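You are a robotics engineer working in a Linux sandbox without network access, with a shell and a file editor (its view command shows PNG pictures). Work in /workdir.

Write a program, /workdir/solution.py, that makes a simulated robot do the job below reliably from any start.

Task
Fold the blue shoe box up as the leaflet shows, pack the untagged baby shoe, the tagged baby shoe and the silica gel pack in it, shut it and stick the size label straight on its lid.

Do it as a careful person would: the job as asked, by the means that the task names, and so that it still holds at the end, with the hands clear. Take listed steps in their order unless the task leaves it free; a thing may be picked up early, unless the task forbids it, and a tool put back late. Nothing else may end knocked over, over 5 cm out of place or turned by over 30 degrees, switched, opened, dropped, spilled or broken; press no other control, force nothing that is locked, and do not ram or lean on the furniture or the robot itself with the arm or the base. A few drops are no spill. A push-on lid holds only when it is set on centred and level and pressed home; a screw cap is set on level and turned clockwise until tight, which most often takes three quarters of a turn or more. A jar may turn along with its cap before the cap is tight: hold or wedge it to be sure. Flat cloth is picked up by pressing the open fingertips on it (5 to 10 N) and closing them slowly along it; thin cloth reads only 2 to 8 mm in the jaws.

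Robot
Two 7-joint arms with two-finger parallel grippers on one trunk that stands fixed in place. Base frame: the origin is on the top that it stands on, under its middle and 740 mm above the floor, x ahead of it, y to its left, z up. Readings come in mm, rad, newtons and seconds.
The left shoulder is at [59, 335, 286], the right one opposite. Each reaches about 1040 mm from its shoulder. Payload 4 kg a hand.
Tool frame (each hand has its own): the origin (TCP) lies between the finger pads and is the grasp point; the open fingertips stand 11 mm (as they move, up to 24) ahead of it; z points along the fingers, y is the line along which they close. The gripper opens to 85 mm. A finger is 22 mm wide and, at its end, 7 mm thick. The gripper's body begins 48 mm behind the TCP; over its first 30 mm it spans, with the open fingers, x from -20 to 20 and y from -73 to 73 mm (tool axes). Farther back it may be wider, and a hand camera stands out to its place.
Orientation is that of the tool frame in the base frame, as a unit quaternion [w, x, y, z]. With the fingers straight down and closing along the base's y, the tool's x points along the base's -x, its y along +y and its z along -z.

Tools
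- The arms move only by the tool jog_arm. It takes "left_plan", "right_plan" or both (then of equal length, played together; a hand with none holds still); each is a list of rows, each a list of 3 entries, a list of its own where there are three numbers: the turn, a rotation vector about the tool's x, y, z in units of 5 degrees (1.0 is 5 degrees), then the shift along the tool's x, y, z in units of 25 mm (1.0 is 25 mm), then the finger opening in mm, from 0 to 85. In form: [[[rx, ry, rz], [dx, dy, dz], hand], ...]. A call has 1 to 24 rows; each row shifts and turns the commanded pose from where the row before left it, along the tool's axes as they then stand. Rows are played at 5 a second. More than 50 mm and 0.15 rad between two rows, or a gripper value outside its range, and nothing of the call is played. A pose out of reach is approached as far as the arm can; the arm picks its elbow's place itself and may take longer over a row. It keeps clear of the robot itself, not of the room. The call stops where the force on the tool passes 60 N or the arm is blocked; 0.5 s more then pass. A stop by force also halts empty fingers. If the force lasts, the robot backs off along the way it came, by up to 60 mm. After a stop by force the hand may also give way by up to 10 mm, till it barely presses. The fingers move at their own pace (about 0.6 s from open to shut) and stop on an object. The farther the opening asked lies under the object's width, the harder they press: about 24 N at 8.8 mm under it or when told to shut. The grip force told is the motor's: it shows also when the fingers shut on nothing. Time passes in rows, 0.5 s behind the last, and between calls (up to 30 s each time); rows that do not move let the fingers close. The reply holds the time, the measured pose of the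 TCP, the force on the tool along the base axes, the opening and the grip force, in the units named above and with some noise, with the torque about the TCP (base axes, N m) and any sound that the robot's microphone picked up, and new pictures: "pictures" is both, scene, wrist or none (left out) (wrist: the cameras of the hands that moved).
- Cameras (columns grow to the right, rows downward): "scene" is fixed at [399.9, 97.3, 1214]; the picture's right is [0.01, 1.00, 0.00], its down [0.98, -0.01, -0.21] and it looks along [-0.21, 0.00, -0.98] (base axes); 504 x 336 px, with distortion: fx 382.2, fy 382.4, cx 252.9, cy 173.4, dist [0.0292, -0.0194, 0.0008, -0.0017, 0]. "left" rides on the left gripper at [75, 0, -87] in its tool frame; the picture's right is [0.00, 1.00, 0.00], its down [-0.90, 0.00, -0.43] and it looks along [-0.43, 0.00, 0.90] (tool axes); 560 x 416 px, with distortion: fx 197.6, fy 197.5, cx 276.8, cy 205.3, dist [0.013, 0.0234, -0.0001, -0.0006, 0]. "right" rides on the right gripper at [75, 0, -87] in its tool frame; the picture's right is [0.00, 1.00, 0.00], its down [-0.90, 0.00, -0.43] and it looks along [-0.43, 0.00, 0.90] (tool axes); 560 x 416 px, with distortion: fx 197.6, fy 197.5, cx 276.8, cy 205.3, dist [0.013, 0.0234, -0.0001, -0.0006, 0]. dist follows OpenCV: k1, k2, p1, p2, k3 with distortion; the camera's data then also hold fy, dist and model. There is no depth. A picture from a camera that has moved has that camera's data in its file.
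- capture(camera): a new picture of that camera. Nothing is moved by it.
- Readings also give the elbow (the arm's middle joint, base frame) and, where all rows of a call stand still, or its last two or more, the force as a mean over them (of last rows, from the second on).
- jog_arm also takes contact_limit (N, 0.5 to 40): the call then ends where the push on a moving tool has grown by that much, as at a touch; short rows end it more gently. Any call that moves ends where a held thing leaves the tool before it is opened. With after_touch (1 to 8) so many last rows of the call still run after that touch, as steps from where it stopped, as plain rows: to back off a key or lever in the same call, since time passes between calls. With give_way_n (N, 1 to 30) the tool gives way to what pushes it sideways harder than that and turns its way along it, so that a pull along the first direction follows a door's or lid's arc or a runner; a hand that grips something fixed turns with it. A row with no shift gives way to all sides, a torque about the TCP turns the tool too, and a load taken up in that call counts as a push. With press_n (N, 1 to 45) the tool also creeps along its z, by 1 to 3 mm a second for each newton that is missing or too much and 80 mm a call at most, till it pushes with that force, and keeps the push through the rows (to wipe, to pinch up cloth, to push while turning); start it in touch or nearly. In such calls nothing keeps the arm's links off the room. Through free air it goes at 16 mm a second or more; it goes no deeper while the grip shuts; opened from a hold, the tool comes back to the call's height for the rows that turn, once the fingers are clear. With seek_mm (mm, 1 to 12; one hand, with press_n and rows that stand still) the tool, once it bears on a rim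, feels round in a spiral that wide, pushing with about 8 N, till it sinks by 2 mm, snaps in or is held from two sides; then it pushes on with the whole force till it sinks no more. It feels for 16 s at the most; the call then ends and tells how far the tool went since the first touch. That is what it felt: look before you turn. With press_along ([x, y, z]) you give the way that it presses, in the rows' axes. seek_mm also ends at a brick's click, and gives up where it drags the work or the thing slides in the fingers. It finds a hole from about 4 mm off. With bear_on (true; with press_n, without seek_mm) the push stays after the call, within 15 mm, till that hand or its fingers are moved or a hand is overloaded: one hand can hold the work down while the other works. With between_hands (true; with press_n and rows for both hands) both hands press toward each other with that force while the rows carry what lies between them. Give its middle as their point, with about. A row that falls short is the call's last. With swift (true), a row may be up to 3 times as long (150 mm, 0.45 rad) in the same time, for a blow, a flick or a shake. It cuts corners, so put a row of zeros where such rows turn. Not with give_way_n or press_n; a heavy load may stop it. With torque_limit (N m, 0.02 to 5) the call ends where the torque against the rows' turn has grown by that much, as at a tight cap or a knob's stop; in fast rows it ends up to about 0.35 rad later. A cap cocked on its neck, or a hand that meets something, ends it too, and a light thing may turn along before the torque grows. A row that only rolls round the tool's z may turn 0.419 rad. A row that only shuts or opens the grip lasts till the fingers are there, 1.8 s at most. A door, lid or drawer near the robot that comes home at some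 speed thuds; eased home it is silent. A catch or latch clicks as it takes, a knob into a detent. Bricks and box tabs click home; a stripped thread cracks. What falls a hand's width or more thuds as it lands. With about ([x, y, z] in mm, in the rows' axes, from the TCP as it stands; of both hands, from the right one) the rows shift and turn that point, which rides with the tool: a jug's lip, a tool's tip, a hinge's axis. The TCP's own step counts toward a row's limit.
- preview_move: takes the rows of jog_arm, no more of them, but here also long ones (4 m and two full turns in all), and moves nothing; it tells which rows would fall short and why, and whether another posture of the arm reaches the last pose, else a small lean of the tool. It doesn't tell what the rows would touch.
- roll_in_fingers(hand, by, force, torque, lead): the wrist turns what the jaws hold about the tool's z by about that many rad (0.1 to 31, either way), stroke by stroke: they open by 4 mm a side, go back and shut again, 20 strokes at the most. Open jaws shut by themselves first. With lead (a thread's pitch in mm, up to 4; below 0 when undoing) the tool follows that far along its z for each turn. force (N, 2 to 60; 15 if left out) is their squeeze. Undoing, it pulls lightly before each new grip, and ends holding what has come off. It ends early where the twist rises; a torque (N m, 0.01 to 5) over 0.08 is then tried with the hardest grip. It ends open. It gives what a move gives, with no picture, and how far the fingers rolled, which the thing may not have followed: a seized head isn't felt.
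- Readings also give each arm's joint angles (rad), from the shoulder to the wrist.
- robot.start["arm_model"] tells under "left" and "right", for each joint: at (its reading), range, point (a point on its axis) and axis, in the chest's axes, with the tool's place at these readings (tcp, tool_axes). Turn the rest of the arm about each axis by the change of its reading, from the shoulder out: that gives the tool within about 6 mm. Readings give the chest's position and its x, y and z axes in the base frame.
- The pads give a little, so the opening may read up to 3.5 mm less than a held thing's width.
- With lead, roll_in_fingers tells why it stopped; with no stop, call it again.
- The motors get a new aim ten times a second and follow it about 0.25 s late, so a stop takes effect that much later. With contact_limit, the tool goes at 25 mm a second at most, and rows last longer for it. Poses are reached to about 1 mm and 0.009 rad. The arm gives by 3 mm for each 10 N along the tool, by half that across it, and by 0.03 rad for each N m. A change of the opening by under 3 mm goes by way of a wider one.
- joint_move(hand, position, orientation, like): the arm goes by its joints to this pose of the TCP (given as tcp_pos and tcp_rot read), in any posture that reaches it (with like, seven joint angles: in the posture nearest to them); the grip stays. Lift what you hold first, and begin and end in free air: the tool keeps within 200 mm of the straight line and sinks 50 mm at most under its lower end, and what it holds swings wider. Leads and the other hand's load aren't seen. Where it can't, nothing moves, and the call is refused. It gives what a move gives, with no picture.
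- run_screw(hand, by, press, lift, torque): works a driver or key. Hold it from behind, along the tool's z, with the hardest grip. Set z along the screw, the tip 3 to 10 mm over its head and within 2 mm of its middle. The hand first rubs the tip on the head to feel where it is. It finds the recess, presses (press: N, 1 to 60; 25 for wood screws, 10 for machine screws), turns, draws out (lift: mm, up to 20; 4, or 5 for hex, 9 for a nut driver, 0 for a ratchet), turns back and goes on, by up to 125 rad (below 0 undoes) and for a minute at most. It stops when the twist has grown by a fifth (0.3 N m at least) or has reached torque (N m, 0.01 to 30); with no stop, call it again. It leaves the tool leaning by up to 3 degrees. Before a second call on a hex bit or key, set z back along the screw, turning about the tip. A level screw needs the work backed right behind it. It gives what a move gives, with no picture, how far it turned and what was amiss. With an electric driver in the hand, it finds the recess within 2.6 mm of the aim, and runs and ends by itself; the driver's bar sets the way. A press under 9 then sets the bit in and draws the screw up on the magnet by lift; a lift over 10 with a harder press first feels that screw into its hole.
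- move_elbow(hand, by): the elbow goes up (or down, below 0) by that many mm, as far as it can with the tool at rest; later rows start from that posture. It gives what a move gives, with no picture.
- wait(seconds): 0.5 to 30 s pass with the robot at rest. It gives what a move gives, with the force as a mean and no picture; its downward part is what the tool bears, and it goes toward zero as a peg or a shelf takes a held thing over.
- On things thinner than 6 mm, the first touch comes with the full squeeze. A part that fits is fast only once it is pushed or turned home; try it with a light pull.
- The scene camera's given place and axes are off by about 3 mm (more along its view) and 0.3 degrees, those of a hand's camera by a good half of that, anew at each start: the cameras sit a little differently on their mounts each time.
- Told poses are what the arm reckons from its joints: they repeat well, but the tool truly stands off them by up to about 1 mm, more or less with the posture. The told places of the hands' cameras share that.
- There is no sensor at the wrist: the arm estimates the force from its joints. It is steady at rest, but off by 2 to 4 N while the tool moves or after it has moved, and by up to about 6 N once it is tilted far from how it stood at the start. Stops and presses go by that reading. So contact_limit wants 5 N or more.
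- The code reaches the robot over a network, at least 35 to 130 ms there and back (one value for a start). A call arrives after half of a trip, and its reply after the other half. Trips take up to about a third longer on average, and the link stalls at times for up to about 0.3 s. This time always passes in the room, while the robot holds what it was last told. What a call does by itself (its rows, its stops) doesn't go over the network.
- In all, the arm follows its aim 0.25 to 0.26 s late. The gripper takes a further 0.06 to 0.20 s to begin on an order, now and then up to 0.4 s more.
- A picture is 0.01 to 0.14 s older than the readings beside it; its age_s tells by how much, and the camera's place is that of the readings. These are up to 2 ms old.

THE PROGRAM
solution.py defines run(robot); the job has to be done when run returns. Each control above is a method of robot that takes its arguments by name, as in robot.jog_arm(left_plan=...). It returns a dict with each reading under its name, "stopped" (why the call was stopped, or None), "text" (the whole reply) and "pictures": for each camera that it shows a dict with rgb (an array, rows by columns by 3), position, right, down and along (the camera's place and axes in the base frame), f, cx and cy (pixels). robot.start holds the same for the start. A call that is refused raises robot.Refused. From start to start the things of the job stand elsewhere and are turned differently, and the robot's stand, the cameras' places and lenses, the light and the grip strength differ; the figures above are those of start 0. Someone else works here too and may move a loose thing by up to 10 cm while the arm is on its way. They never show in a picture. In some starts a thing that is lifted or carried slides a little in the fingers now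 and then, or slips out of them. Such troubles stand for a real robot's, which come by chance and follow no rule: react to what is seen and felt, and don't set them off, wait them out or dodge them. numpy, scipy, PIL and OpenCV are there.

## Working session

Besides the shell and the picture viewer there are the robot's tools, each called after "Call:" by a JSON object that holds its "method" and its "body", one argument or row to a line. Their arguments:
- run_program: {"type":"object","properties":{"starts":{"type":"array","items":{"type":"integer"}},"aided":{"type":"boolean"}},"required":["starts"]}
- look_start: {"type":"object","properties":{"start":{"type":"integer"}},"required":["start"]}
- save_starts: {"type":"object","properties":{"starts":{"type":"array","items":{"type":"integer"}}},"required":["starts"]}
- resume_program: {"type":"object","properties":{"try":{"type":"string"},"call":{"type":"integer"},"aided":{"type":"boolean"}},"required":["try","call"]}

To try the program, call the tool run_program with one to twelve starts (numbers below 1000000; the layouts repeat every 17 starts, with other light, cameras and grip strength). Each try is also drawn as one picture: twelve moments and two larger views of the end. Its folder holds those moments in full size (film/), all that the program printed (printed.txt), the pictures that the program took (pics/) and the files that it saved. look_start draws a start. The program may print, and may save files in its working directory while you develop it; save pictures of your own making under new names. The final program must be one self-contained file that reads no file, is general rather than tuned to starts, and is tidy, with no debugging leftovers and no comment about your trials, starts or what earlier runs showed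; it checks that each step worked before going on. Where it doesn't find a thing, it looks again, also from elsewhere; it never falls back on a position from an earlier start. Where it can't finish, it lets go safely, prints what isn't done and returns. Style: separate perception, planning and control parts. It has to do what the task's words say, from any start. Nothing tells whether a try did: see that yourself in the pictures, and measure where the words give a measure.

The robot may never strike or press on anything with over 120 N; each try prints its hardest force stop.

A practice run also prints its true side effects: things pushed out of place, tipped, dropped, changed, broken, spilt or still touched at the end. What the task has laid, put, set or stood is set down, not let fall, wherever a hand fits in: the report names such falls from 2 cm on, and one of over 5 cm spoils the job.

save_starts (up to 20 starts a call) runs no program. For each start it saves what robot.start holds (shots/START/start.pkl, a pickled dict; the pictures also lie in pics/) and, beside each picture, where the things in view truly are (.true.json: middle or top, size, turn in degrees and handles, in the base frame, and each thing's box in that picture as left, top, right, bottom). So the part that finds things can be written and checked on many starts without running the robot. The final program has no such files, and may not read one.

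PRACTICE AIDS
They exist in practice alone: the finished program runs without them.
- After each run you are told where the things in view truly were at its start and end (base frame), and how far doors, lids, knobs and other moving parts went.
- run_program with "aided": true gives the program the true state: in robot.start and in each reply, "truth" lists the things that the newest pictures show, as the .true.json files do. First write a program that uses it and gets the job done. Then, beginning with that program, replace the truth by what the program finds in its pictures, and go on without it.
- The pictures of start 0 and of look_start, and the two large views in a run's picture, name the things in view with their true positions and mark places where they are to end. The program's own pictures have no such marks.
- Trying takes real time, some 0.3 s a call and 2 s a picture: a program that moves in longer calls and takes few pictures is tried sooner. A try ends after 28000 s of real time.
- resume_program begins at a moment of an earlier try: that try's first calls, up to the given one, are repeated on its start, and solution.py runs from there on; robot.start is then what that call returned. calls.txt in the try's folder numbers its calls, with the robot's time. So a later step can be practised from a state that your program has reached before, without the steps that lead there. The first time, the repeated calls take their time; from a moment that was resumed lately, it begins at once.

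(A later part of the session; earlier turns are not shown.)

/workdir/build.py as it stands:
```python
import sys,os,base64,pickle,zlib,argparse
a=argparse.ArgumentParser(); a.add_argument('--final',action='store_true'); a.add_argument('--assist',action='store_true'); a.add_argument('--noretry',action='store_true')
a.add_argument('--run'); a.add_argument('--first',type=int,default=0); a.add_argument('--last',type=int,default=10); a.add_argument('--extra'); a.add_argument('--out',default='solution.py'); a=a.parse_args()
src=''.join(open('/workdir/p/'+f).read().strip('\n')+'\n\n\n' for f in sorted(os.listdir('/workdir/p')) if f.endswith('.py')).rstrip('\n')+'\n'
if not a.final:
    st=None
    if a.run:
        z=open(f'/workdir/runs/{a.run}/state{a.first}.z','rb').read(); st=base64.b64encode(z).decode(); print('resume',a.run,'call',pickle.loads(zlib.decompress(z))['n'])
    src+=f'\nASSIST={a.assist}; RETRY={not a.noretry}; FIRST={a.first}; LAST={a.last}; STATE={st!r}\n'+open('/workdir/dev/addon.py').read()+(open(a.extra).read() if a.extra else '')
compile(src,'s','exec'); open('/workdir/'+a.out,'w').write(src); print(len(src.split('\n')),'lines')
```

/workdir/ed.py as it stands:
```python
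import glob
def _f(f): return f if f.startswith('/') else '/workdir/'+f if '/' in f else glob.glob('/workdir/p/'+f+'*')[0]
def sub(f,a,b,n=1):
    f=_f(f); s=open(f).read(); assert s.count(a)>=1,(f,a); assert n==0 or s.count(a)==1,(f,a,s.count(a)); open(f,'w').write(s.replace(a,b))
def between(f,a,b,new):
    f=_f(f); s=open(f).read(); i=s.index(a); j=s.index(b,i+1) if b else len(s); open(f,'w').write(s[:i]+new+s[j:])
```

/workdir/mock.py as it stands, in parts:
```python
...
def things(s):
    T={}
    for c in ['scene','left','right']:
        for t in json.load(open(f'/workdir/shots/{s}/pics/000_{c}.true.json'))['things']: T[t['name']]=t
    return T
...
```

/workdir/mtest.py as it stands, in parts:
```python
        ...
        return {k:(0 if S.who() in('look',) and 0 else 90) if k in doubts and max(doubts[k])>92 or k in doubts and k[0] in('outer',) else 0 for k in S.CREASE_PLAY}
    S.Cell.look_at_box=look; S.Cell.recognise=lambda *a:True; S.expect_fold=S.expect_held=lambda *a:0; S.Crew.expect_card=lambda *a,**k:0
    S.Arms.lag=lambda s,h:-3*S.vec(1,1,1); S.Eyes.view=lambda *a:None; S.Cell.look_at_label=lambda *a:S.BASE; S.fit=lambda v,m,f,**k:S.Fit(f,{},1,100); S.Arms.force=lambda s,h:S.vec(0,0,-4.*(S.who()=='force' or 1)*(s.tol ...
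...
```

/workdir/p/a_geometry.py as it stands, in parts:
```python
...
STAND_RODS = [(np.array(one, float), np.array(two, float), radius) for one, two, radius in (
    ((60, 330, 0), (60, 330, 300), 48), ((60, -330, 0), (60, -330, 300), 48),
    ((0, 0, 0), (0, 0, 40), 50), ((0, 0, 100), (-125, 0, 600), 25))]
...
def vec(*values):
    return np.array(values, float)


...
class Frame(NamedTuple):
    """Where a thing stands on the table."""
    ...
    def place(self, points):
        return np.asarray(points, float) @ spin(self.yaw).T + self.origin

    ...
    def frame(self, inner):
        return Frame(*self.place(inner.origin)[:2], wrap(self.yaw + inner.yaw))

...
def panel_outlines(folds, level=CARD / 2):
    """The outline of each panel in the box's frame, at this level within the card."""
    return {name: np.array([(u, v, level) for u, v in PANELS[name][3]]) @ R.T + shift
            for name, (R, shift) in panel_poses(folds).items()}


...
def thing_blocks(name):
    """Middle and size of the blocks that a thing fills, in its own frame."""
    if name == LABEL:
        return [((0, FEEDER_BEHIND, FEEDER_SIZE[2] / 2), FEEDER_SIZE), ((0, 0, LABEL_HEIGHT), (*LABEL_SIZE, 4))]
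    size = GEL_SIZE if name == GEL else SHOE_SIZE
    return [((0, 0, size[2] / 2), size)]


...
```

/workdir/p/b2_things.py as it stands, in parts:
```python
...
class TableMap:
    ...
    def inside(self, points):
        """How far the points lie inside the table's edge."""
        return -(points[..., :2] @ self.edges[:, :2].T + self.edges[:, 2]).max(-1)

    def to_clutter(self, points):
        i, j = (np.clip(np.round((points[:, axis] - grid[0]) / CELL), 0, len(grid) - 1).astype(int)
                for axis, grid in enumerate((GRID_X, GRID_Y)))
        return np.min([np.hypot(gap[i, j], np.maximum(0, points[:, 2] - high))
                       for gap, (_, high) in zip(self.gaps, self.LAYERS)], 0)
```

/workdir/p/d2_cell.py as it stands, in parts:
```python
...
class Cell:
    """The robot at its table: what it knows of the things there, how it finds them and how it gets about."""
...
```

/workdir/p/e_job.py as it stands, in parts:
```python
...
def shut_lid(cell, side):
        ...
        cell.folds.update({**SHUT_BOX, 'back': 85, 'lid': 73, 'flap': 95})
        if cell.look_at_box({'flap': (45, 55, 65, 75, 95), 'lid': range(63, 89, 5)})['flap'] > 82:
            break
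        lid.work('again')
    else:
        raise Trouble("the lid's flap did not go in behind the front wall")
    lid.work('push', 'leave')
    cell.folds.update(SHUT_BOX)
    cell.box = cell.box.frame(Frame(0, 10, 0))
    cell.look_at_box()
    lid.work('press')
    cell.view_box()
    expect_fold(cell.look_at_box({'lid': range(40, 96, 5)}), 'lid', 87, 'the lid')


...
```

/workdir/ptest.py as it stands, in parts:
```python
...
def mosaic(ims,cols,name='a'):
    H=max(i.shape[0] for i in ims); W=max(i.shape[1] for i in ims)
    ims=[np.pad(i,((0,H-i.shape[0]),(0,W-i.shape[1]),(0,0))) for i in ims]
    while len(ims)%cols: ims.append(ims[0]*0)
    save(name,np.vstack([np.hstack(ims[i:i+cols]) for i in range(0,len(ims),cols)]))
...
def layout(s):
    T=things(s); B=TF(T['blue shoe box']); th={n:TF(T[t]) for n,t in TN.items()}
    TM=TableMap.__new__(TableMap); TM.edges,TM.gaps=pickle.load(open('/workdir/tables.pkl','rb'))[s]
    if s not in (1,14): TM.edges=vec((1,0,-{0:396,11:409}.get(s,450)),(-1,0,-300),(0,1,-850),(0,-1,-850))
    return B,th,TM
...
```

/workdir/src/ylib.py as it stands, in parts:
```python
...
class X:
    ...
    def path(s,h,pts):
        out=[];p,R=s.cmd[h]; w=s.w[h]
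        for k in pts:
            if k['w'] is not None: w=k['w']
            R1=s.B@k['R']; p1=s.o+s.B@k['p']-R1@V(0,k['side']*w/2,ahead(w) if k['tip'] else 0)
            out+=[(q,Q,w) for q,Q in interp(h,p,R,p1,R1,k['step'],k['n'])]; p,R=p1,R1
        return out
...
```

```bash
cd /workdir; python3 - <<'E'
from ed import *
sub('./mtest.py',"S.Cell.recognise=lambda *a:True;","S.Cell.recognise=lambda *a:True; S.Cell.look_at_front_ear=lambda *a:60; S.Cell.expect_unmoved=lambda *a:0;")
sub('e_','''    cell.box = cell.box.frame(Frame(0, 10, 0))
''','')
E
python3 build.py; (python3 mtest.py 0 8 2>&1 | cut -c1-170 | tail -22) & (sleep 1; mkdir -p /tmp/b; sed "s#/tmp#/tmp/b#g" mtest.py > /tmp/mtest2.py; python3 /tmp/mtest2.py 2 10 2>&1 | cut -c1-170 | tail -22); wait
```

```text
2405 lines
end
0 robot 493s calls 196 cpu 20s
  TIGHT shut_lid  left reach -10 at 4/8 [386. 205. 130.] [622. 113.   4.] roll 4 at 4
end
8 robot 478s calls 193 cpu 20s
  TIGHT lift_edge  right reach 63 at 6/7 [314. -58.  73.] [ 318.    9. -155.] roll 176 at 5
  TIGHT shut_lid  left reach -10 at 4/8 [386. 205. 130.] [622. 113.   4.] roll 4 at 4
end
2 robot 494s calls 198 cpu 21s
  TIGHT fold_back_wall  left reach 93 at 1/21 [317.  -1.  34.] [348.   4. 149.] roll 172 at 5
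  TIGHT shut_lid  right reach -10 at 4/8 [ 386. -205.  130.] [622. 113.  -4.] roll 4 at 4
end
10 robot 515s calls 202 cpu 31s
  TIGHT pack  right reach -6 at 4/5 [  50. -516.   59.] [249.  22. -16.] roll 23 at 0
  TIGHT pack  right reach -6 at 0/6 [  50. -516.   59.] [249.  22. -16.] roll 22 at 5
  TIGHT shut_lid  right reach -17 at 4/8 [ 401. -230.  130.] [630. 114.  -2.] roll 4 at 7
```

```bash
cd /workdir; sed -n '40,70p' ptest.py; cat > t1.py <<'E'
import sys; sys.path.insert(0,"/workdir")
from rp import *
ims=[]
for s in (1,14):
    B,th,TM=layout(s); im=np.full((720,900,3),60,np.uint8)
    P=lambda p:(int(450-p[1]*.5),int(560-p[0]*.5))
    gx,gy=np.meshgrid(np.arange(720),np.arange(900),indexing='ij'); pts=np.stack([(560-gx)*2.,(450-gy)*2.,gx*0.],-1)
    im[TM.inside(pts)>0]=(150,110,80)
    for z,c in ((0,(90,90,90)),(100,(30,30,30))):
        q=pts.reshape(-1,3)+(0,0,z); im[(TM.to_clutter(q)<1).reshape(720,900)]=c
    for n,o in panel_outlines({}).items(): cv2.polylines(im,[np.int32([P(p) for p in B.place(o)])],True,(120,180,255),1)
    for n,f in th.items():
        for m,sz in thing_blocks(n): cv2.polylines(im,[np.int32([P(f.place(vec(*m)+vec(a*sz[0],b*sz[1],0)/2)) for a,b in((1,1),(1,-1),(-1,-1),(-1,1))])],True,(255,255,0),1)
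        cv2.putText(im,n[:3],P(f.origin),0,.4,(255,255,255))
    for a,b,r in STAND_RODS: cv2.circle(im,P(a),int(r/2),(255,0,0),1)
    for x in range(0,1000,200): cv2.putText(im,str(x),(2,P((x,0))[1]),0,.4,(255,255,255))
    ims.append(im); print(s,B,{k:vec(*f).round() for k,f in th.items()}); print({k:(v['centre'],v.get('size')) for k,v in things(s).items() if 'shoe' not in k and 'centre' in v})
mosaic(ims,2)
E
python3 t1.py
```

```text
import pickle
_survey=survey
def survey(s):
    V,T=_survey(s)
    if os.path.exists('/workdir/mounts.pkl'): V[0].mounts.update(pickle.load(open('/workdir/mounts.pkl','rb'))[s])
    return V,T
def rect(v,F,xr,yr,z,s,step=20):
    X,Y=np.meshgrid(np.arange(*xr,1/s),np.arange(yr[1],yr[0],-1/s)); uv=v.project(F.place(np.dstack([X,Y,X*0+z]))).astype('f4')
    return tools.grid(cv2.remap(v.rgb,uv[...,0],uv[...,1],cv2.INTER_CUBIC),xr,yr,s,step)
TN={UNTAGGED:'untagged baby shoe',TAGGED:'tagged baby shoe',GEL:'silica gel pack',LABEL:'size label'}
def known_pieces(B,things):
    P=box_model({}).placed(B)[0][1]
    for n,F in things.items():
        P=P+[brick(*zip(-h-12,h+12))@R.T+m for m,R,h in thing_solids(n,F).blocks]
    return P
def tabledraw(TM,B,th,sc=.25):
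    cells=np.stack(np.broadcast_arrays(GRID_X[:,None],GRID_Y),-1); im=np.zeros(cells.shape[:2]+(3,),np.uint8); im[TM.inside(cells)>0]=(120,90,60)
    for k,g in enumerate(TM.gaps): im[g==0]=(130+30*k,130+30*k,255-40*k)
    im=cv2.resize(im,None,fx=CELL*sc,fy=CELL*sc,interpolation=cv2.INTER_NEAREST)
    P=lambda p:np.int32(np.c_[(p[:,1]-GRID_Y[0])*sc,(p[:,0]-GRID_X[0])*sc])
    for Bi,fo,c in B:
        for p in box_model(fo).placed(Bi)[0][1]: cv2.polylines(im,[cv2.convexHull(P(p))],True,c)
    for n,F in th.items():
        for m,R,h in thing_solids(n,F).blocks: cv2.polylines(im,[cv2.convexHull(P(brick(*zip(-h,h))@R.T+m))],True,(255,160,0))
    for p in [(60,330),(60,-330),(0,0)]: cv2.circle(im,tuple(P(vec(p))[0]),int(48*sc),(0,255,0),1)
    return im
def layout(s):
    T=things(s); B=TF(T['blue shoe box']); th={n:TF(T[t]) for n,t in TN.items()}
    TM=TableMap.__new__(TableMap); TM.edges,TM.gaps=pickle.load(open('/workdir/tables.pkl','rb'))[s]
    if s not in (1,14): TM.edges=vec((1,0,-{0:396,11:409}.get(s,450)),(-1,0,-300),(0,1,-850),(0,-1,-850))
    return B,th,TM
1 Frame(x=480.0, y=-92.0, yaw=144.0) {'untagged shoe': array([ 803., -417.,  -26.]), 'tagged shoe': array([ 653., -372.,  136.]), 'silica gel pack': array([ 444., -440., -110.]), 'size label': array([184., -48., 110.])}
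{'silica gel pack': ([444.0, -440.0, 13.0], [40.0, 30.0, 25.0]), 'size label': ([184.0, -48.0, 75.0], [102.0, 92.0, 0.0])}
14 Frame(x=238.0, y=221.0, yaw=-119.0) {'untagged shoe': array([ 86., 656.,  72.]), 'tagged shoe': array([ 166.,  528., -116.]), 'silica gel pack': array([  33.,  569., -177.]), 'size label': array([ 206.,  -90., -126.])}
{'silica gel pack': ([33.0, 569.0, 13.0], [40.0, 30.0, 25.0]), 'size label': ([206.0, -90.0, 75.0], [102.0, 92.0, 0.0]), 'leaflet': ([638.0, 436.0, 133.0], [420.0, 193.0, 265.0]), 'label feeder': ([236.0, -112.0, 38.0], [120.0, 118.0, 75.0])}
```

View /workdir/v/a.png

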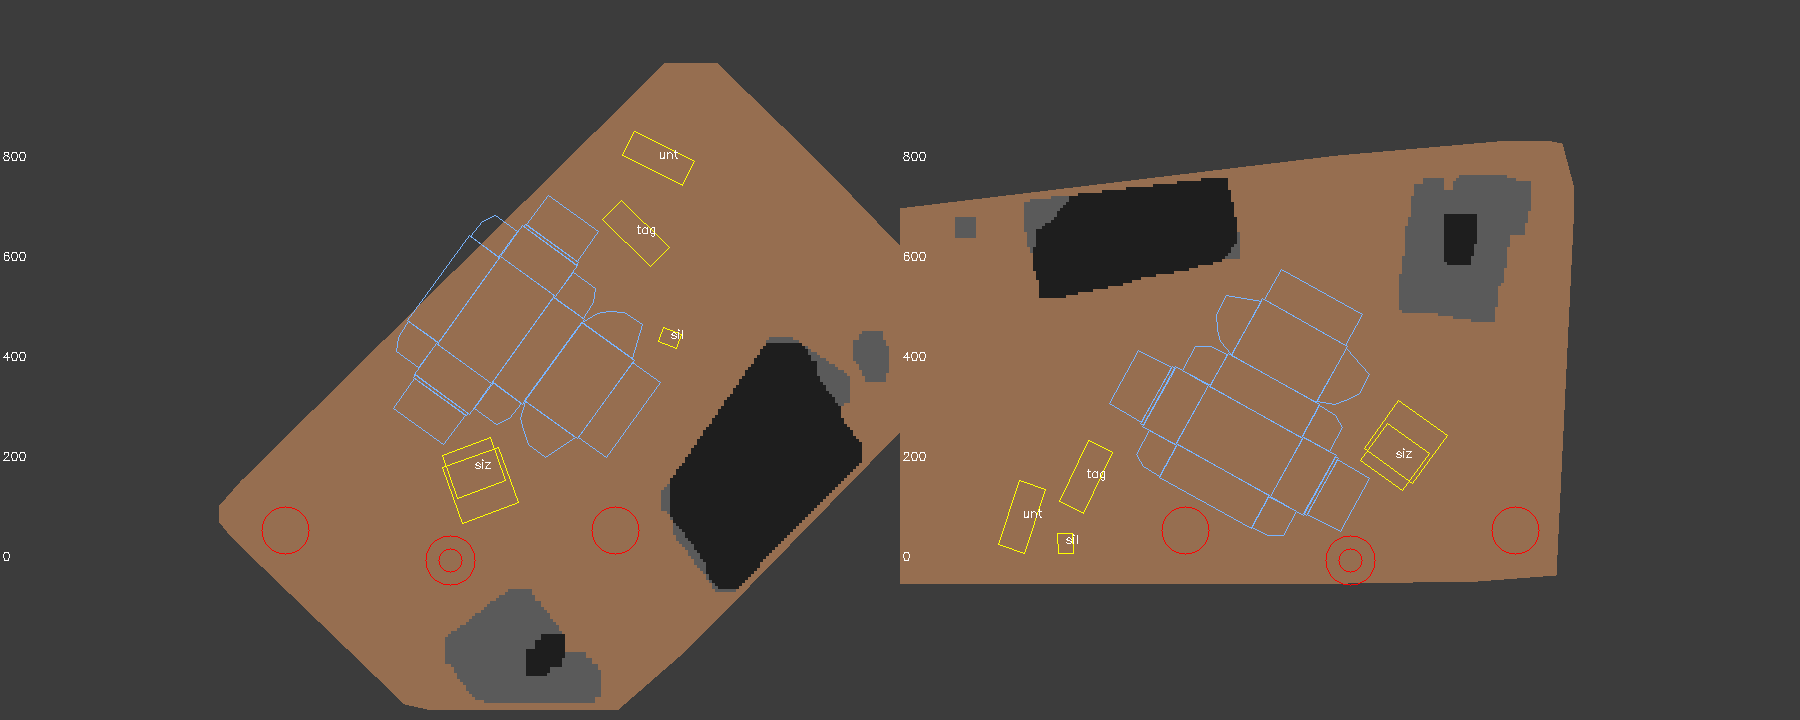

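Call:
{"method": "run_program", "body": {
  "starts": [19,22,23,24,25,27,28,30,34,43,49,37],
  "aided": true
}}

```text
start 19: the program ran to its end; ended at 701 s after 322 calls; force stops 0; side effects: none; picture: runs/061_start19/film.png
truly, at the start (base frame, mm): blue shoe box middle [267.0, -253.0, 2.0], turned 76.0 degrees; untagged baby shoe middle [228.0, -683.0, 31.0], turned -142.0 degrees; blue shoe box inside top [263.0, -252.0, 3.0], turned 76.0 degrees; tagged baby shoe middle [235.0, -560.0, 31.0], turned 87.0 degrees; size label middle [212.0, 137.0, 75.0], turned 127.0 degrees; shoe strap middle [228.0, -559.0, 46.0], turned to -0.0 degrees (shut 0.0, open 110.0); blue shoe box left front ear middle [333.0, -409.0, 2.0], turned to -0.0 degrees (shut 90.0, open 0.0); shoe strap middle [232.0, -689.0, 46.0], turned to -0.0 degrees (shut 0.0, open 110.0); blue shoe box right inner wall middle [323.0, -33.0, 2.0], turned to 0.0 degrees (shut 90.0, open 0.0); blue shoe box right wall top middle [313.0, -72.0, 2.0], turned to 0.0 degrees (shut 90.0, open 0.0); blue shoe box right outer wall middle [303.0, -112.0, 2.0], turned to -0.0 degrees (shut 90.0, open 0.0); blue shoe box right front ear middle [400.0, -148.0, 2.0], turned to -0.0 degrees (shut 90.0, open 0.0); blue shoe box left inner wall middle [211.0, -473.0, 2.0], turned to 0.0 degrees (shut 90.0, open 0.0); blue shoe box left wall top middle [221.0, -434.0, 2.0], turned to 0.0 degrees (shut 90.0, open 0.0); blue shoe box left outer wall middle [231.0, -394.0, 2.0], turned to -0.0 degrees (shut 90.0, open 0.0); blue shoe box right back ear middle [201.0, -97.0, 2.0], turned to 0.0 degrees (shut 90.0, open 0.0)
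truly, at the end (base frame, mm): size label middle [284.0, -101.0, 76.0], turned 100.0 degrees; blue shoe box left wall top middle [302.0, -226.0, 77.0], turned to 77.8 degrees (shut 90.0, open 0.0); blue shoe box left outer wall middle [302.0, -229.0, 39.0], turned to 89.7 degrees (shut 90.0, open 0.0); blue shoe box left inner wall middle [301.0, -222.0, 41.0], turned to 101.5 degrees (shut 90.0, open 0.0)
truly, parts that move: shoe strap turns from 0 (shut) to 110 (open) degrees: -0 at the start, -0 to -0 on the way, -0 at the end; blue shoe box left front ear turns from 90 (shut) to 0 (open) degrees: -0 at the start, -14.8 to 96.3 on the way, 89.6 at the end; shoe strap turns from 0 (shut) to 110 (open) degrees: -0 at the start, -0 to -0 on the way, -0 at the end; blue shoe box right inner wall turns from 90 (shut) to 0 (open) degrees: 0 at the start, 0 to 105.2 on the way, 91.7 at the end; blue shoe box right wall top turns from 90 (shut) to 0 (open) degrees: 0 at the start, 0 to 89.3 on the way, 87.8 at the end; blue shoe box right outer wall turns from 90 (shut) to 0 (open) degrees: -0 at the start, -1 to 90.3 on the way, 89.6 at the end; blue shoe box right front ear turns from 90 (shut) to 0 (open) degrees: -0 at the start, -45.7 to 98.2 on the way, 89.6 at the end; blue shoe box left inner wall turns from 90 (shut) to 0 (open) degrees: 0 at the start, 0 to 125.7 on the way, 101.5 at the end
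end

start 22: the program ran to its end; ended at 94 s after 43 calls; force stops 0; side effects: none; picture: runs/061_start22/film.png
truly, at the start (base frame, mm): blue shoe box middle [312.0, 265.0, 2.0], turned 101.0 degrees; untagged baby shoe middle [97.0, -198.0, 31.0], turned 58.0 degrees; blue shoe box inside top [309.0, 264.0, 3.0], turned 101.0 degrees; tagged baby shoe middle [204.0, -29.0, 31.0], turned 141.0 degrees; silica gel pack middle [101.0, -33.0, 13.0], turned -21.0 degrees; size label middle [108.0, 531.0, 75.0], turned 83.0 degrees; blue shoe box right front ear middle [388.0, 416.0, 2.0], turned to -0.0 degrees (shut 90.0, open 0.0); blue shoe box left inner wall middle [355.0, 41.0, 2.0], turned to 0.0 degrees (shut 90.0, open 0.0); blue shoe box right wall top middle [278.0, 448.0, 2.0], turned to 0.0 degrees (shut 90.0, open 0.0); blue shoe box right outer wall middle [285.0, 408.0, 2.0], turned to -0.0 degrees (shut 90.0, open 0.0); blue shoe box right inner wall middle [270.0, 488.0, 2.0], turned to 0.0 degrees (shut 90.0, open 0.0); blue shoe box front wall middle [414.0, 284.0, 2.0], turned to 0.0 degrees (shut 90.0, open 0.0); shoe strap middle [200.0, -35.0, 46.0], turned to -0.0 degrees (shut 0.0, open 110.0); blue shoe box left wall top middle [347.0, 81.0, 2.0], turned to 0.0 degrees (shut 90.0, open 0.0); baby shoe tag middle [188.0, -50.0, 52.0], turned to 0.0 degrees (shut -10.0, open 30.0); blue shoe box left outer wall middle [340.0, 121.0, 2.0], turned to -0.0 degrees (shut 90.0, open 0.0)
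truly, at the end (base frame, mm): blue shoe box middle [312.0, 265.0, 2.0], turned 101.0 degrees; untagged baby shoe middle [97.0, -198.0, 31.0], turned 58.0 degrees; blue shoe box inside top [309.0, 264.0, 3.0], turned 101.0 degrees; tagged baby shoe middle [204.0, -29.0, 31.0], turned 141.0 degrees; silica gel pack middle [101.0, -33.0, 13.0], turned -21.0 degrees; size label middle [108.0, 531.0, 75.0], turned 83.0 degrees; blue shoe box left front ear middle [438.0, 151.0, 2.0], turned to -0.0 degrees (shut 90.0, open 0.0); blue shoe box left outer wall middle [340.0, 121.0, 2.0], turned to -0.0 degrees (shut 90.0, open 0.0); blue shoe box left wall top middle [347.0, 81.0, 2.0], turned to 0.0 degrees (shut 90.0, open 0.0); blue shoe box front wall middle [414.0, 284.0, 2.0], turned to 0.0 degrees (shut 90.0, open 0.0); blue shoe box left inner wall middle [355.0, 41.0, 2.0], turned to 0.0 degrees (shut 90.0, open 0.0); blue shoe box left back ear middle [237.0, 113.0, 2.0], turned to 0.0 degrees (shut 90.0, open 0.0); baby shoe tag middle [188.0, -50.0, 52.0], turned to 0.0 degrees (shut -10.0, open 30.0); shoe strap middle [200.0, -35.0, 46.0], turned to -0.0 degrees (shut 0.0, open 110.0); blue shoe box back wall middle [210.0, 245.0, 2.0], turned to -0.0 degrees (shut 90.0, open 0.0); blue shoe box right front ear middle [388.0, 416.0, 2.0], turned to -0.0 degrees (shut 90.0, open 0.0)
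truly, parts that move: blue shoe box right front ear turns from 90 (shut) to 0 (open) degrees: -0 at the start, -0 to -0 on the way, -0 at the end; blue shoe box left inner wall turns from 90 (shut) to 0 (open) degrees: 0 at the start, 0 to 0 on the way, 0 at the end; blue shoe box right wall top turns from 90 (shut) to 0 (open) degrees: 0 at the start, 0 to 0 on the way, 0 at the end; blue shoe box right outer wall turns from 90 (shut) to 0 (open) degrees: -0 at the start, -0 to -0 on the way, -0 at the end; blue shoe box right inner wall turns from 90 (shut) to 0 (open) degrees: 0 at the start, 0 to 0 on the way, 0 at the end; blue shoe box front wall turns from 90 (shut) to 0 (open) degrees: 0 at the start, 0 to 0 on the way, 0 at the end; shoe strap turns from 0 (shut) to 110 (open) degrees: -0 at the start, -0 to -0 on the way, -0 at the end; blue shoe box left wall top turns from 90 (shut) to 0 (open) degrees: 0 at the start, 0 to 0 on the way, 0 at the end
stopped in 0 find the things Trouble('the size label was not found')

start 23: the program ran to its end; ended at 527 s after 229 calls; force stops 0; side effects: none; picture: runs/061_start23/film.png
truly, at the start (base frame, mm): blue shoe box middle [338.0, 244.0, 2.0], turned 74.0 degrees; untagged baby shoe middle [55.0, -139.0, 31.0], turned 65.0 degrees; blue shoe box inside top [334.0, 245.0, 3.0], turned 74.0 degrees; tagged baby shoe middle [313.0, -176.0, 31.0], turned -44.0 degrees; silica gel pack middle [102.0, 23.0, 13.0], turned 57.0 degrees; size label middle [286.0, 624.0, 75.0], turned 101.0 degrees; blue shoe box left front ear middle [400.0, 86.0, 2.0], turned to -0.0 degrees (shut 90.0, open 0.0); blue shoe box left wall top middle [287.0, 64.0, 2.0], turned to 0.0 degrees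 (shut 90.0, open 0.0); blue shoe box left outer wall middle [298.0, 103.0, 2.0], turned to -0.0 degrees (shut 90.0, open 0.0); blue shoe box left inner wall middle [277.0, 25.0, 2.0], turned to 0.0 degrees (shut 90.0, open 0.0); baby shoe tag middle [331.0, -157.0, 52.0], turned to 0.0 degrees (shut -10.0, open 30.0); blue shoe box front wall middle [438.0, 216.0, 2.0], turned to 0.0 degrees (shut 90.0, open 0.0); blue shoe box left back ear middle [202.0, 141.0, 2.0], turned to 0.0 degrees (shut 90.0, open 0.0); shoe strap middle [318.0, -171.0, 46.0], turned to -0.0 degrees (shut 0.0, open 110.0); blue shoe box right inner wall middle [399.0, 463.0, 2.0], turned to 0.0 degrees (shut 90.0, open 0.0); blue shoe box right wall top middle [388.0, 424.0, 2.0], turned to 0.0 degrees (shut 90.0, open 0.0)
truly, at the end (base frame, mm): blue shoe box middle [221.0, 142.0, 2.0], turned 83.0 degrees; untagged baby shoe middle [189.0, 122.0, 34.0], turned -8.0 degrees; tagged baby shoe middle [252.0, 113.0, 34.0], turned -9.0 degrees; size label middle [286.0, 624.0, 75.0], turned 101.0 degrees; blue shoe box tuck flap middle [299.0, 131.0, 116.0], turned to 49.6 degrees (shut 90.0, open 0.0); blue shoe box left wall top middle [208.0, 37.0, 77.0], turned to 84.7 degrees (shut 90.0, open 0.0); blue shoe box left lid wing middle [210.0, 45.0, 78.0], turned to 88.8 degrees (shut 90.0, open 0.0); blue shoe box right wall top middle [235.0, 246.0, 77.0], turned to 85.0 degrees (shut 90.0, open 0.0); blue shoe box right lid wing middle [235.0, 238.0, 78.0], turned to 88.8 degrees (shut 90.0, open 0.0); blue shoe box lid middle [210.0, 143.0, 103.0], turned to 68.2 degrees (shut 90.0, open 0.0); blue shoe box left outer wall middle [207.0, 34.0, 39.0], turned to 89.6 degrees (shut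 90.0, open 0.0); blue shoe box left inner wall middle [208.0, 41.0, 40.0], turned to 94.7 degrees (shut 90.0, open 0.0); blue shoe box right outer wall middle [235.0, 249.0, 39.0], turned to 89.6 degrees (shut 90.0, open 0.0); blue shoe box right inner wall middle [234.0, 242.0, 40.0], turned to 94.5 degrees (shut 90.0, open 0.0); shoe strap middle [190.0, 128.0, 49.0], turned to -0.0 degrees (shut 0.0, open 110.0); blue shoe box front wall middle [287.0, 133.0, 39.0], turned to 89.6 degrees (shut 90.0, open 0.0)
truly, parts that move: blue shoe box left front ear turns from 90 (shut) to 0 (open) degrees: -0 at the start, -44.2 to 98.2 on the way, 89.6 at the end; blue shoe box left wall top turns from 90 (shut) to 0 (open) degrees: 0 at the start, 0 to 90.5 on the way, 84.7 at the end; blue shoe box left outer wall turns from 90 (shut) to 0 (open) degrees: -0 at the start, -0.4 to 90.3 on the way, 89.6 at the end; blue shoe box left inner wall turns from 90 (shut) to 0 (open) degrees: 0 at the start, -0.1 to 130.9 on the way, 94.7 at the end; baby shoe tag turns from -10 (shut) to 30 (open) degrees: 0 at the start, 0 to 0 on the way, -0 at the end; blue shoe box front wall turns from 90 (shut) to 0 (open) degrees: 0 at the start, 0 to 145.3 on the way, 89.6 at the end; blue shoe box left back ear turns from 90 (shut) to 0 (open) degrees: 0 at the start, 0 to 90 on the way, 89.6 at the end; shoe strap turns from 0 (shut) to 110 (open) degrees: -0 at the start, -0 to -0 on the way, -0 at the end
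stopped in 9 shut the box Trouble('the lid did not stay folded')

start 24: the program ran to its end; ended at 934 s after 488 calls; force stops 0; side effects: none; picture: runs/061_start24/film.png
truly, at the start (base frame, mm): blue shoe box middle [313.0, 76.0, 2.0], turned 87.0 degrees; untagged baby shoe middle [32.0, -156.0, 31.0], turned 10.0 degrees; blue shoe box inside top [309.0, 76.0, 3.0], turned 87.0 degrees; tagged baby shoe middle [222.0, -278.0, 31.0], turned 92.0 degrees; silica gel pack middle [152.0, -185.0, 13.0], turned 16.0 degrees; size label middle [341.0, 421.0, 75.0], turned 102.0 degrees; blue shoe box right front ear middle [421.0, 206.0, 2.0], turned to -0.0 degrees (shut 90.0, open 0.0); blue shoe box right outer wall middle [319.0, 222.0, 2.0], turned to -0.0 degrees (shut 90.0, open 0.0); blue shoe box front wall middle [416.0, 71.0, 2.0], turned to 0.0 degrees (shut 90.0, open 0.0); blue shoe box left front ear middle [409.0, -64.0, 2.0], turned to -0.0 degrees (shut 90.0, open 0.0); blue shoe box right wall top middle [321.0, 262.0, 2.0], turned to 0.0 degrees (shut 90.0, open 0.0); blue shoe box right inner wall middle [323.0, 303.0, 2.0], turned to 0.0 degrees (shut 90.0, open 0.0); blue shoe box left inner wall middle [302.0, -151.0, 2.0], turned to 0.0 degrees (shut 90.0, open 0.0); blue shoe box left wall top middle [304.0, -111.0, 2.0], turned to 0.0 degrees (shut 90.0, open 0.0); blue shoe box left outer wall middle [306.0, -70.0, 2.0], turned to -0.0 degrees (shut 90.0, open 0.0); blue shoe box right back ear middle [216.0, 216.0, 2.0], turned to 0.0 degrees (shut 90.0, open 0.0)
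truly, at the end (base frame, mm): blue shoe box middle [280.0, 123.0, 2.0], turned 81.0 degrees; size label middle [284.0, 140.0, 76.0], turned 81.0 degrees; label feeder middle [309.0, 414.0, 38.0], turned 102.0 degrees; blue shoe box right wall top middle [297.0, 226.0, 77.0], turned to 84.4 degrees (shut 90.0, open 0.0); blue shoe box right outer wall middle [297.0, 230.0, 39.0], turned to 89.7 degrees (shut 90.0, open 0.0); blue shoe box right lid wing middle [291.0, 220.0, 46.0], turned to 88.3 degrees (shut 90.0, open 0.0); blue shoe box right inner wall middle [296.0, 223.0, 40.0], turned to 95.9 degrees (shut 90.0, open 0.0)
truly, parts that move: blue shoe box right front ear turns from 90 (shut) to 0 (open) degrees: -0 at the start, -25.5 to 95.8 on the way, 89.6 at the end; blue shoe box right outer wall turns from 90 (shut) to 0 (open) degrees: -0 at the start, -1 to 90.4 on the way, 89.7 at the end; blue shoe box front wall turns from 90 (shut) to 0 (open) degrees: 0 at the start, 0 to 145.8 on the way, 89.5 at the end; blue shoe box left front ear turns from 90 (shut) to 0 (open) degrees: -0 at the start, -45.7 to 96.1 on the way, 89.6 at the end; blue shoe box right wall top turns from 90 (shut) to 0 (open) degrees: 0 at the start, -0.5 to 89.8 on the way, 84.4 at the end; blue shoe box right inner wall turns from 90 (shut) to 0 (open) degrees: 0 at the start, -0.1 to 131.6 on the way, 95.9 at the end; blue shoe box left inner wall turns from 90 (shut) to 0 (open) degrees: 0 at the start, 0 to 125.7 on the way, 94.6 at the end; blue shoe box left wall top turns from 90 (shut) to 0 (open) degrees: 0 at the start, -1.4 to 89.3 on the way, 85.7 at the end
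end

start 25: the program ran to its end; ended at 495 s after 219 calls; force stops 0; side effects: none; picture: runs/061_start25/film.png
truly, at the start (base frame, mm): blue shoe box middle [247.0, 144.0, 2.0], turned 99.0 degrees; untagged baby shoe middle [296.0, -234.0, 31.0], turned -168.0 degrees; blue shoe box inside top [243.0, 144.0, 3.0], turned 99.0 degrees; tagged baby shoe middle [36.0, -191.0, 31.0], turned 136.0 degrees; silica gel pack middle [160.0, -324.0, 13.0], turned -162.0 degrees; size label middle [335.0, 554.0, 75.0], turned 126.0 degrees; blue shoe box left front ear middle [370.0, 28.0, 2.0], turned to -0.0 degrees (shut 90.0, open 0.0); blue shoe box left inner wall middle [284.0, -80.0, 2.0], turned to 0.0 degrees (shut 90.0, open 0.0); blue shoe box left wall top middle [277.0, -40.0, 2.0], turned to 0.0 degrees (shut 90.0, open 0.0); shoe strap middle [298.0, -241.0, 46.0], turned to -0.0 degrees (shut 0.0, open 110.0); blue shoe box right front ear middle [326.0, 295.0, 2.0], turned to -0.0 degrees (shut 90.0, open 0.0); blue shoe box left outer wall middle [271.0, 0.0, 2.0], turned to -0.0 degrees (shut 90.0, open 0.0); blue shoe box front wall middle [349.0, 161.0, 2.0], turned to 0.0 degrees (shut 90.0, open 0.0); blue shoe box right outer wall middle [223.0, 288.0, 2.0], turned to -0.0 degrees (shut 90.0, open 0.0); blue shoe box right wall top middle [216.0, 329.0, 2.0], turned to 0.0 degrees (shut 90.0, open 0.0); blue shoe box left back ear middle [167.0, -6.0, 2.0], turned to 0.0 degrees (shut 90.0, open 0.0)
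truly, at the end (base frame, mm): blue shoe box middle [220.0, 133.0, 2.0], turned 78.0 degrees; untagged baby shoe middle [197.0, 162.0, 34.0], turned 167.0 degrees; tagged baby shoe middle [260.0, 149.0, 34.0], turned 170.0 degrees; size label middle [335.0, 554.0, 75.0], turned 126.0 degrees; blue shoe box tuck flap middle [305.0, 116.0, 122.0], turned to 23.1 degrees (shut 90.0, open 0.0); blue shoe box right wall top middle [241.0, 236.0, 77.0], turned to 83.4 degrees (shut 90.0, open 0.0); blue shoe box left wall top middle [199.0, 30.0, 77.0], turned to 85.6 degrees (shut 90.0, open 0.0); blue shoe box right lid wing middle [243.0, 228.0, 74.0], turned to 88.5 degrees (shut 90.0, open 0.0); blue shoe box left lid wing middle [203.0, 37.0, 74.0], turned to 88.8 degrees (shut 90.0, open 0.0); blue shoe box lid middle [212.0, 134.0, 100.0], turned to 70.3 degrees (shut 90.0, open 0.0); blue shoe box right outer wall middle [242.0, 239.0, 39.0], turned to 89.7 degrees (shut 90.0, open 0.0); blue shoe box right inner wall middle [241.0, 232.0, 40.0], turned to 96.5 degrees (shut 90.0, open 0.0); blue shoe box left outer wall middle [199.0, 27.0, 39.0], turned to 89.6 degrees (shut 90.0, open 0.0); blue shoe box left inner wall middle [200.0, 34.0, 40.0], turned to 93.9 degrees (shut 90.0, open 0.0); baby shoe tag middle [256.0, 123.0, 55.0], turned to 0.0 degrees (shut -10.0, open 30.0); shoe strap middle [195.0, 155.0, 49.0], turned to -0.0 degrees (shut 0.0, open 110.0)
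truly, parts that move: blue shoe box left front ear turns from 90 (shut) to 0 (open) degrees: -0 at the start, -44.4 to 95.8 on the way, 89.6 at the end; blue shoe box left inner wall turns from 90 (shut) to 0 (open) degrees: 0 at the start, -0.1 to 127.5 on the way, 93.9 at the end; blue shoe box left wall top turns from 90 (shut) to 0 (open) degrees: 0 at the start, -1.5 to 88.3 on the way, 85.6 at the end; shoe strap turns from 0 (shut) to 110 (open) degrees: -0 at the start, -0 to -0 on the way, -0 at the end; blue shoe box right front ear turns from 90 (shut) to 0 (open) degrees: -0 at the start, -24.5 to 94.2 on the way, 89.6 at the end; blue shoe box left outer wall turns from 90 (shut) to 0 (open) degrees: -0 at the start, -0 to 90.4 on the way, 89.6 at the end; blue shoe box front wall turns from 90 (shut) to 0 (open) degrees: 0 at the start, 0 to 145.5 on the way, 88.8 at the end; blue shoe box right outer wall turns from 90 (shut) to 0 (open) degrees: -0 at the start, -0 to 90.5 on the way, 89.7 at the end
stopped in 9 shut the box Trouble('the lid did not stay folded')

start 27: the program ran to its end; ended at 512 s after 216 calls; force stops 0; side effects: none; picture: runs/061_start27/film.png
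truly, at the start (base frame, mm): blue shoe box middle [258.0, -279.0, 2.0], turned 71.0 degrees; untagged baby shoe middle [18.0, -518.0, 31.0], turned 124.0 degrees; blue shoe box inside top [254.0, -277.0, 3.0], turned 71.0 degrees; tagged baby shoe middle [225.0, -663.0, 31.0], turned 25.0 degrees; silica gel pack middle [392.0, -486.0, 13.0], turned 136.0 degrees; size label middle [167.0, 49.0, 75.0], turned 102.0 degrees; baby shoe tag middle [214.0, -639.0, 52.0], turned to 0.0 degrees (shut -10.0, open 30.0); shoe strap middle [222.0, -657.0, 46.0], turned to -0.0 degrees (shut 0.0, open 110.0); blue shoe box right front ear middle [400.0, -185.0, 2.0], turned to -0.0 degrees (shut 90.0, open 0.0); blue shoe box right inner wall middle [333.0, -64.0, 2.0], turned to 0.0 degrees (shut 90.0, open 0.0); blue shoe box left front ear middle [310.0, -440.0, 2.0], turned to -0.0 degrees (shut 90.0, open 0.0); blue shoe box right wall top middle [320.0, -102.0, 2.0], turned to 0.0 degrees (shut 90.0, open 0.0); blue shoe box right outer wall middle [307.0, -141.0, 2.0], turned to -0.0 degrees (shut 90.0, open 0.0); blue shoe box left inner wall middle [183.0, -493.0, 2.0], turned to 0.0 degrees (shut 90.0, open 0.0); blue shoe box left wall top middle [196.0, -455.0, 2.0], turned to 0.0 degrees (shut 90.0, open 0.0); blue shoe box left outer wall middle [210.0, -416.0, 2.0], turned to -0.0 degrees (shut 90.0, open 0.0)
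truly, at the end (base frame, mm): blue shoe box middle [307.0, -244.0, 2.0], turned 130.0 degrees; untagged baby shoe middle [347.0, -242.0, 34.0], turned 40.0 degrees; blue shoe box inside top [304.0, -247.0, 3.0], turned 130.0 degrees; tagged baby shoe middle [300.0, -278.0, 34.0], turned 42.0 degrees; silica gel pack middle [265.0, -191.0, 16.0], turned -140.0 degrees; size label middle [167.0, 49.0, 75.0], turned 102.0 degrees; blue shoe box left wall top middle [375.0, -324.0, 77.0], turned to 84.6 degrees (shut 90.0, open 0.0); blue shoe box left lid wing middle [310.0, -406.0, 135.0], turned to -5.7 degrees (shut 90.0, open 0.0); blue shoe box left front ear middle [403.0, -301.0, 38.0], turned to 89.6 degrees (shut 90.0, open 0.0); blue shoe box left inner wall middle [372.0, -322.0, 40.0], turned to 94.8 degrees (shut 90.0, open 0.0); blue shoe box left outer wall middle [377.0, -327.0, 39.0], turned to 89.6 degrees (shut 90.0, open 0.0); shoe strap middle [342.0, -236.0, 49.0], turned to -0.0 degrees (shut 0.0, open 110.0); blue shoe box left back ear middle [344.0, -350.0, 41.0], turned to 89.6 degrees (shut 90.0, open 0.0); shoe strap middle [295.0, -272.0, 49.0], turned to -0.0 degrees (shut 0.0, open 110.0); blue shoe box lid middle [231.0, -308.0, 136.0], turned to -17.3 degrees (shut 90.0, open 0.0); blue shoe box tuck flap middle [202.0, -333.0, 227.0], turned to -0.0 degrees (shut 90.0, open 0.0)
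truly, parts that move: baby shoe tag turns from -10 (shut) to 30 (open) degrees: 0 at the start, 0 to 0 on the way, -0 at the end; shoe strap turns from 0 (shut) to 110 (open) degrees: -0 at the start, -0 to -0 on the way, -0 at the end; blue shoe box right front ear turns from 90 (shut) to 0 (open) degrees: -0 at the start, -45.3 to 94.8 on the way, 89.6 at the end; blue shoe box right inner wall turns from 90 (shut) to 0 (open) degrees: 0 at the start, 0 to 129.6 on the way, 93.9 at the end; blue shoe box left front ear turns from 90 (shut) to 0 (open) degrees: -0 at the start, -27.9 to 98.4 on the way, 89.6 at the end; blue shoe box right wall top turns from 90 (shut) to 0 (open) degrees: 0 at the start, 0 to 86 on the way, 85.5 at the end; blue shoe box right outer wall turns from 90 (shut) to 0 (open) degrees: -0 at the start, -0.9 to 90.4 on the way, 89.6 at the end; blue shoe box left inner wall turns from 90 (shut) to 0 (open) degrees: 0 at the start, 0 to 130 on the way, 94.8 at the end
stopped in 9 shut the box Trouble("the lid's flap is not between the fingers")

start 28: the program ran to its end; ended at 712 s after 353 calls; force stops 0; side effects: box label is still touched; picture: runs/061_start28/film.png
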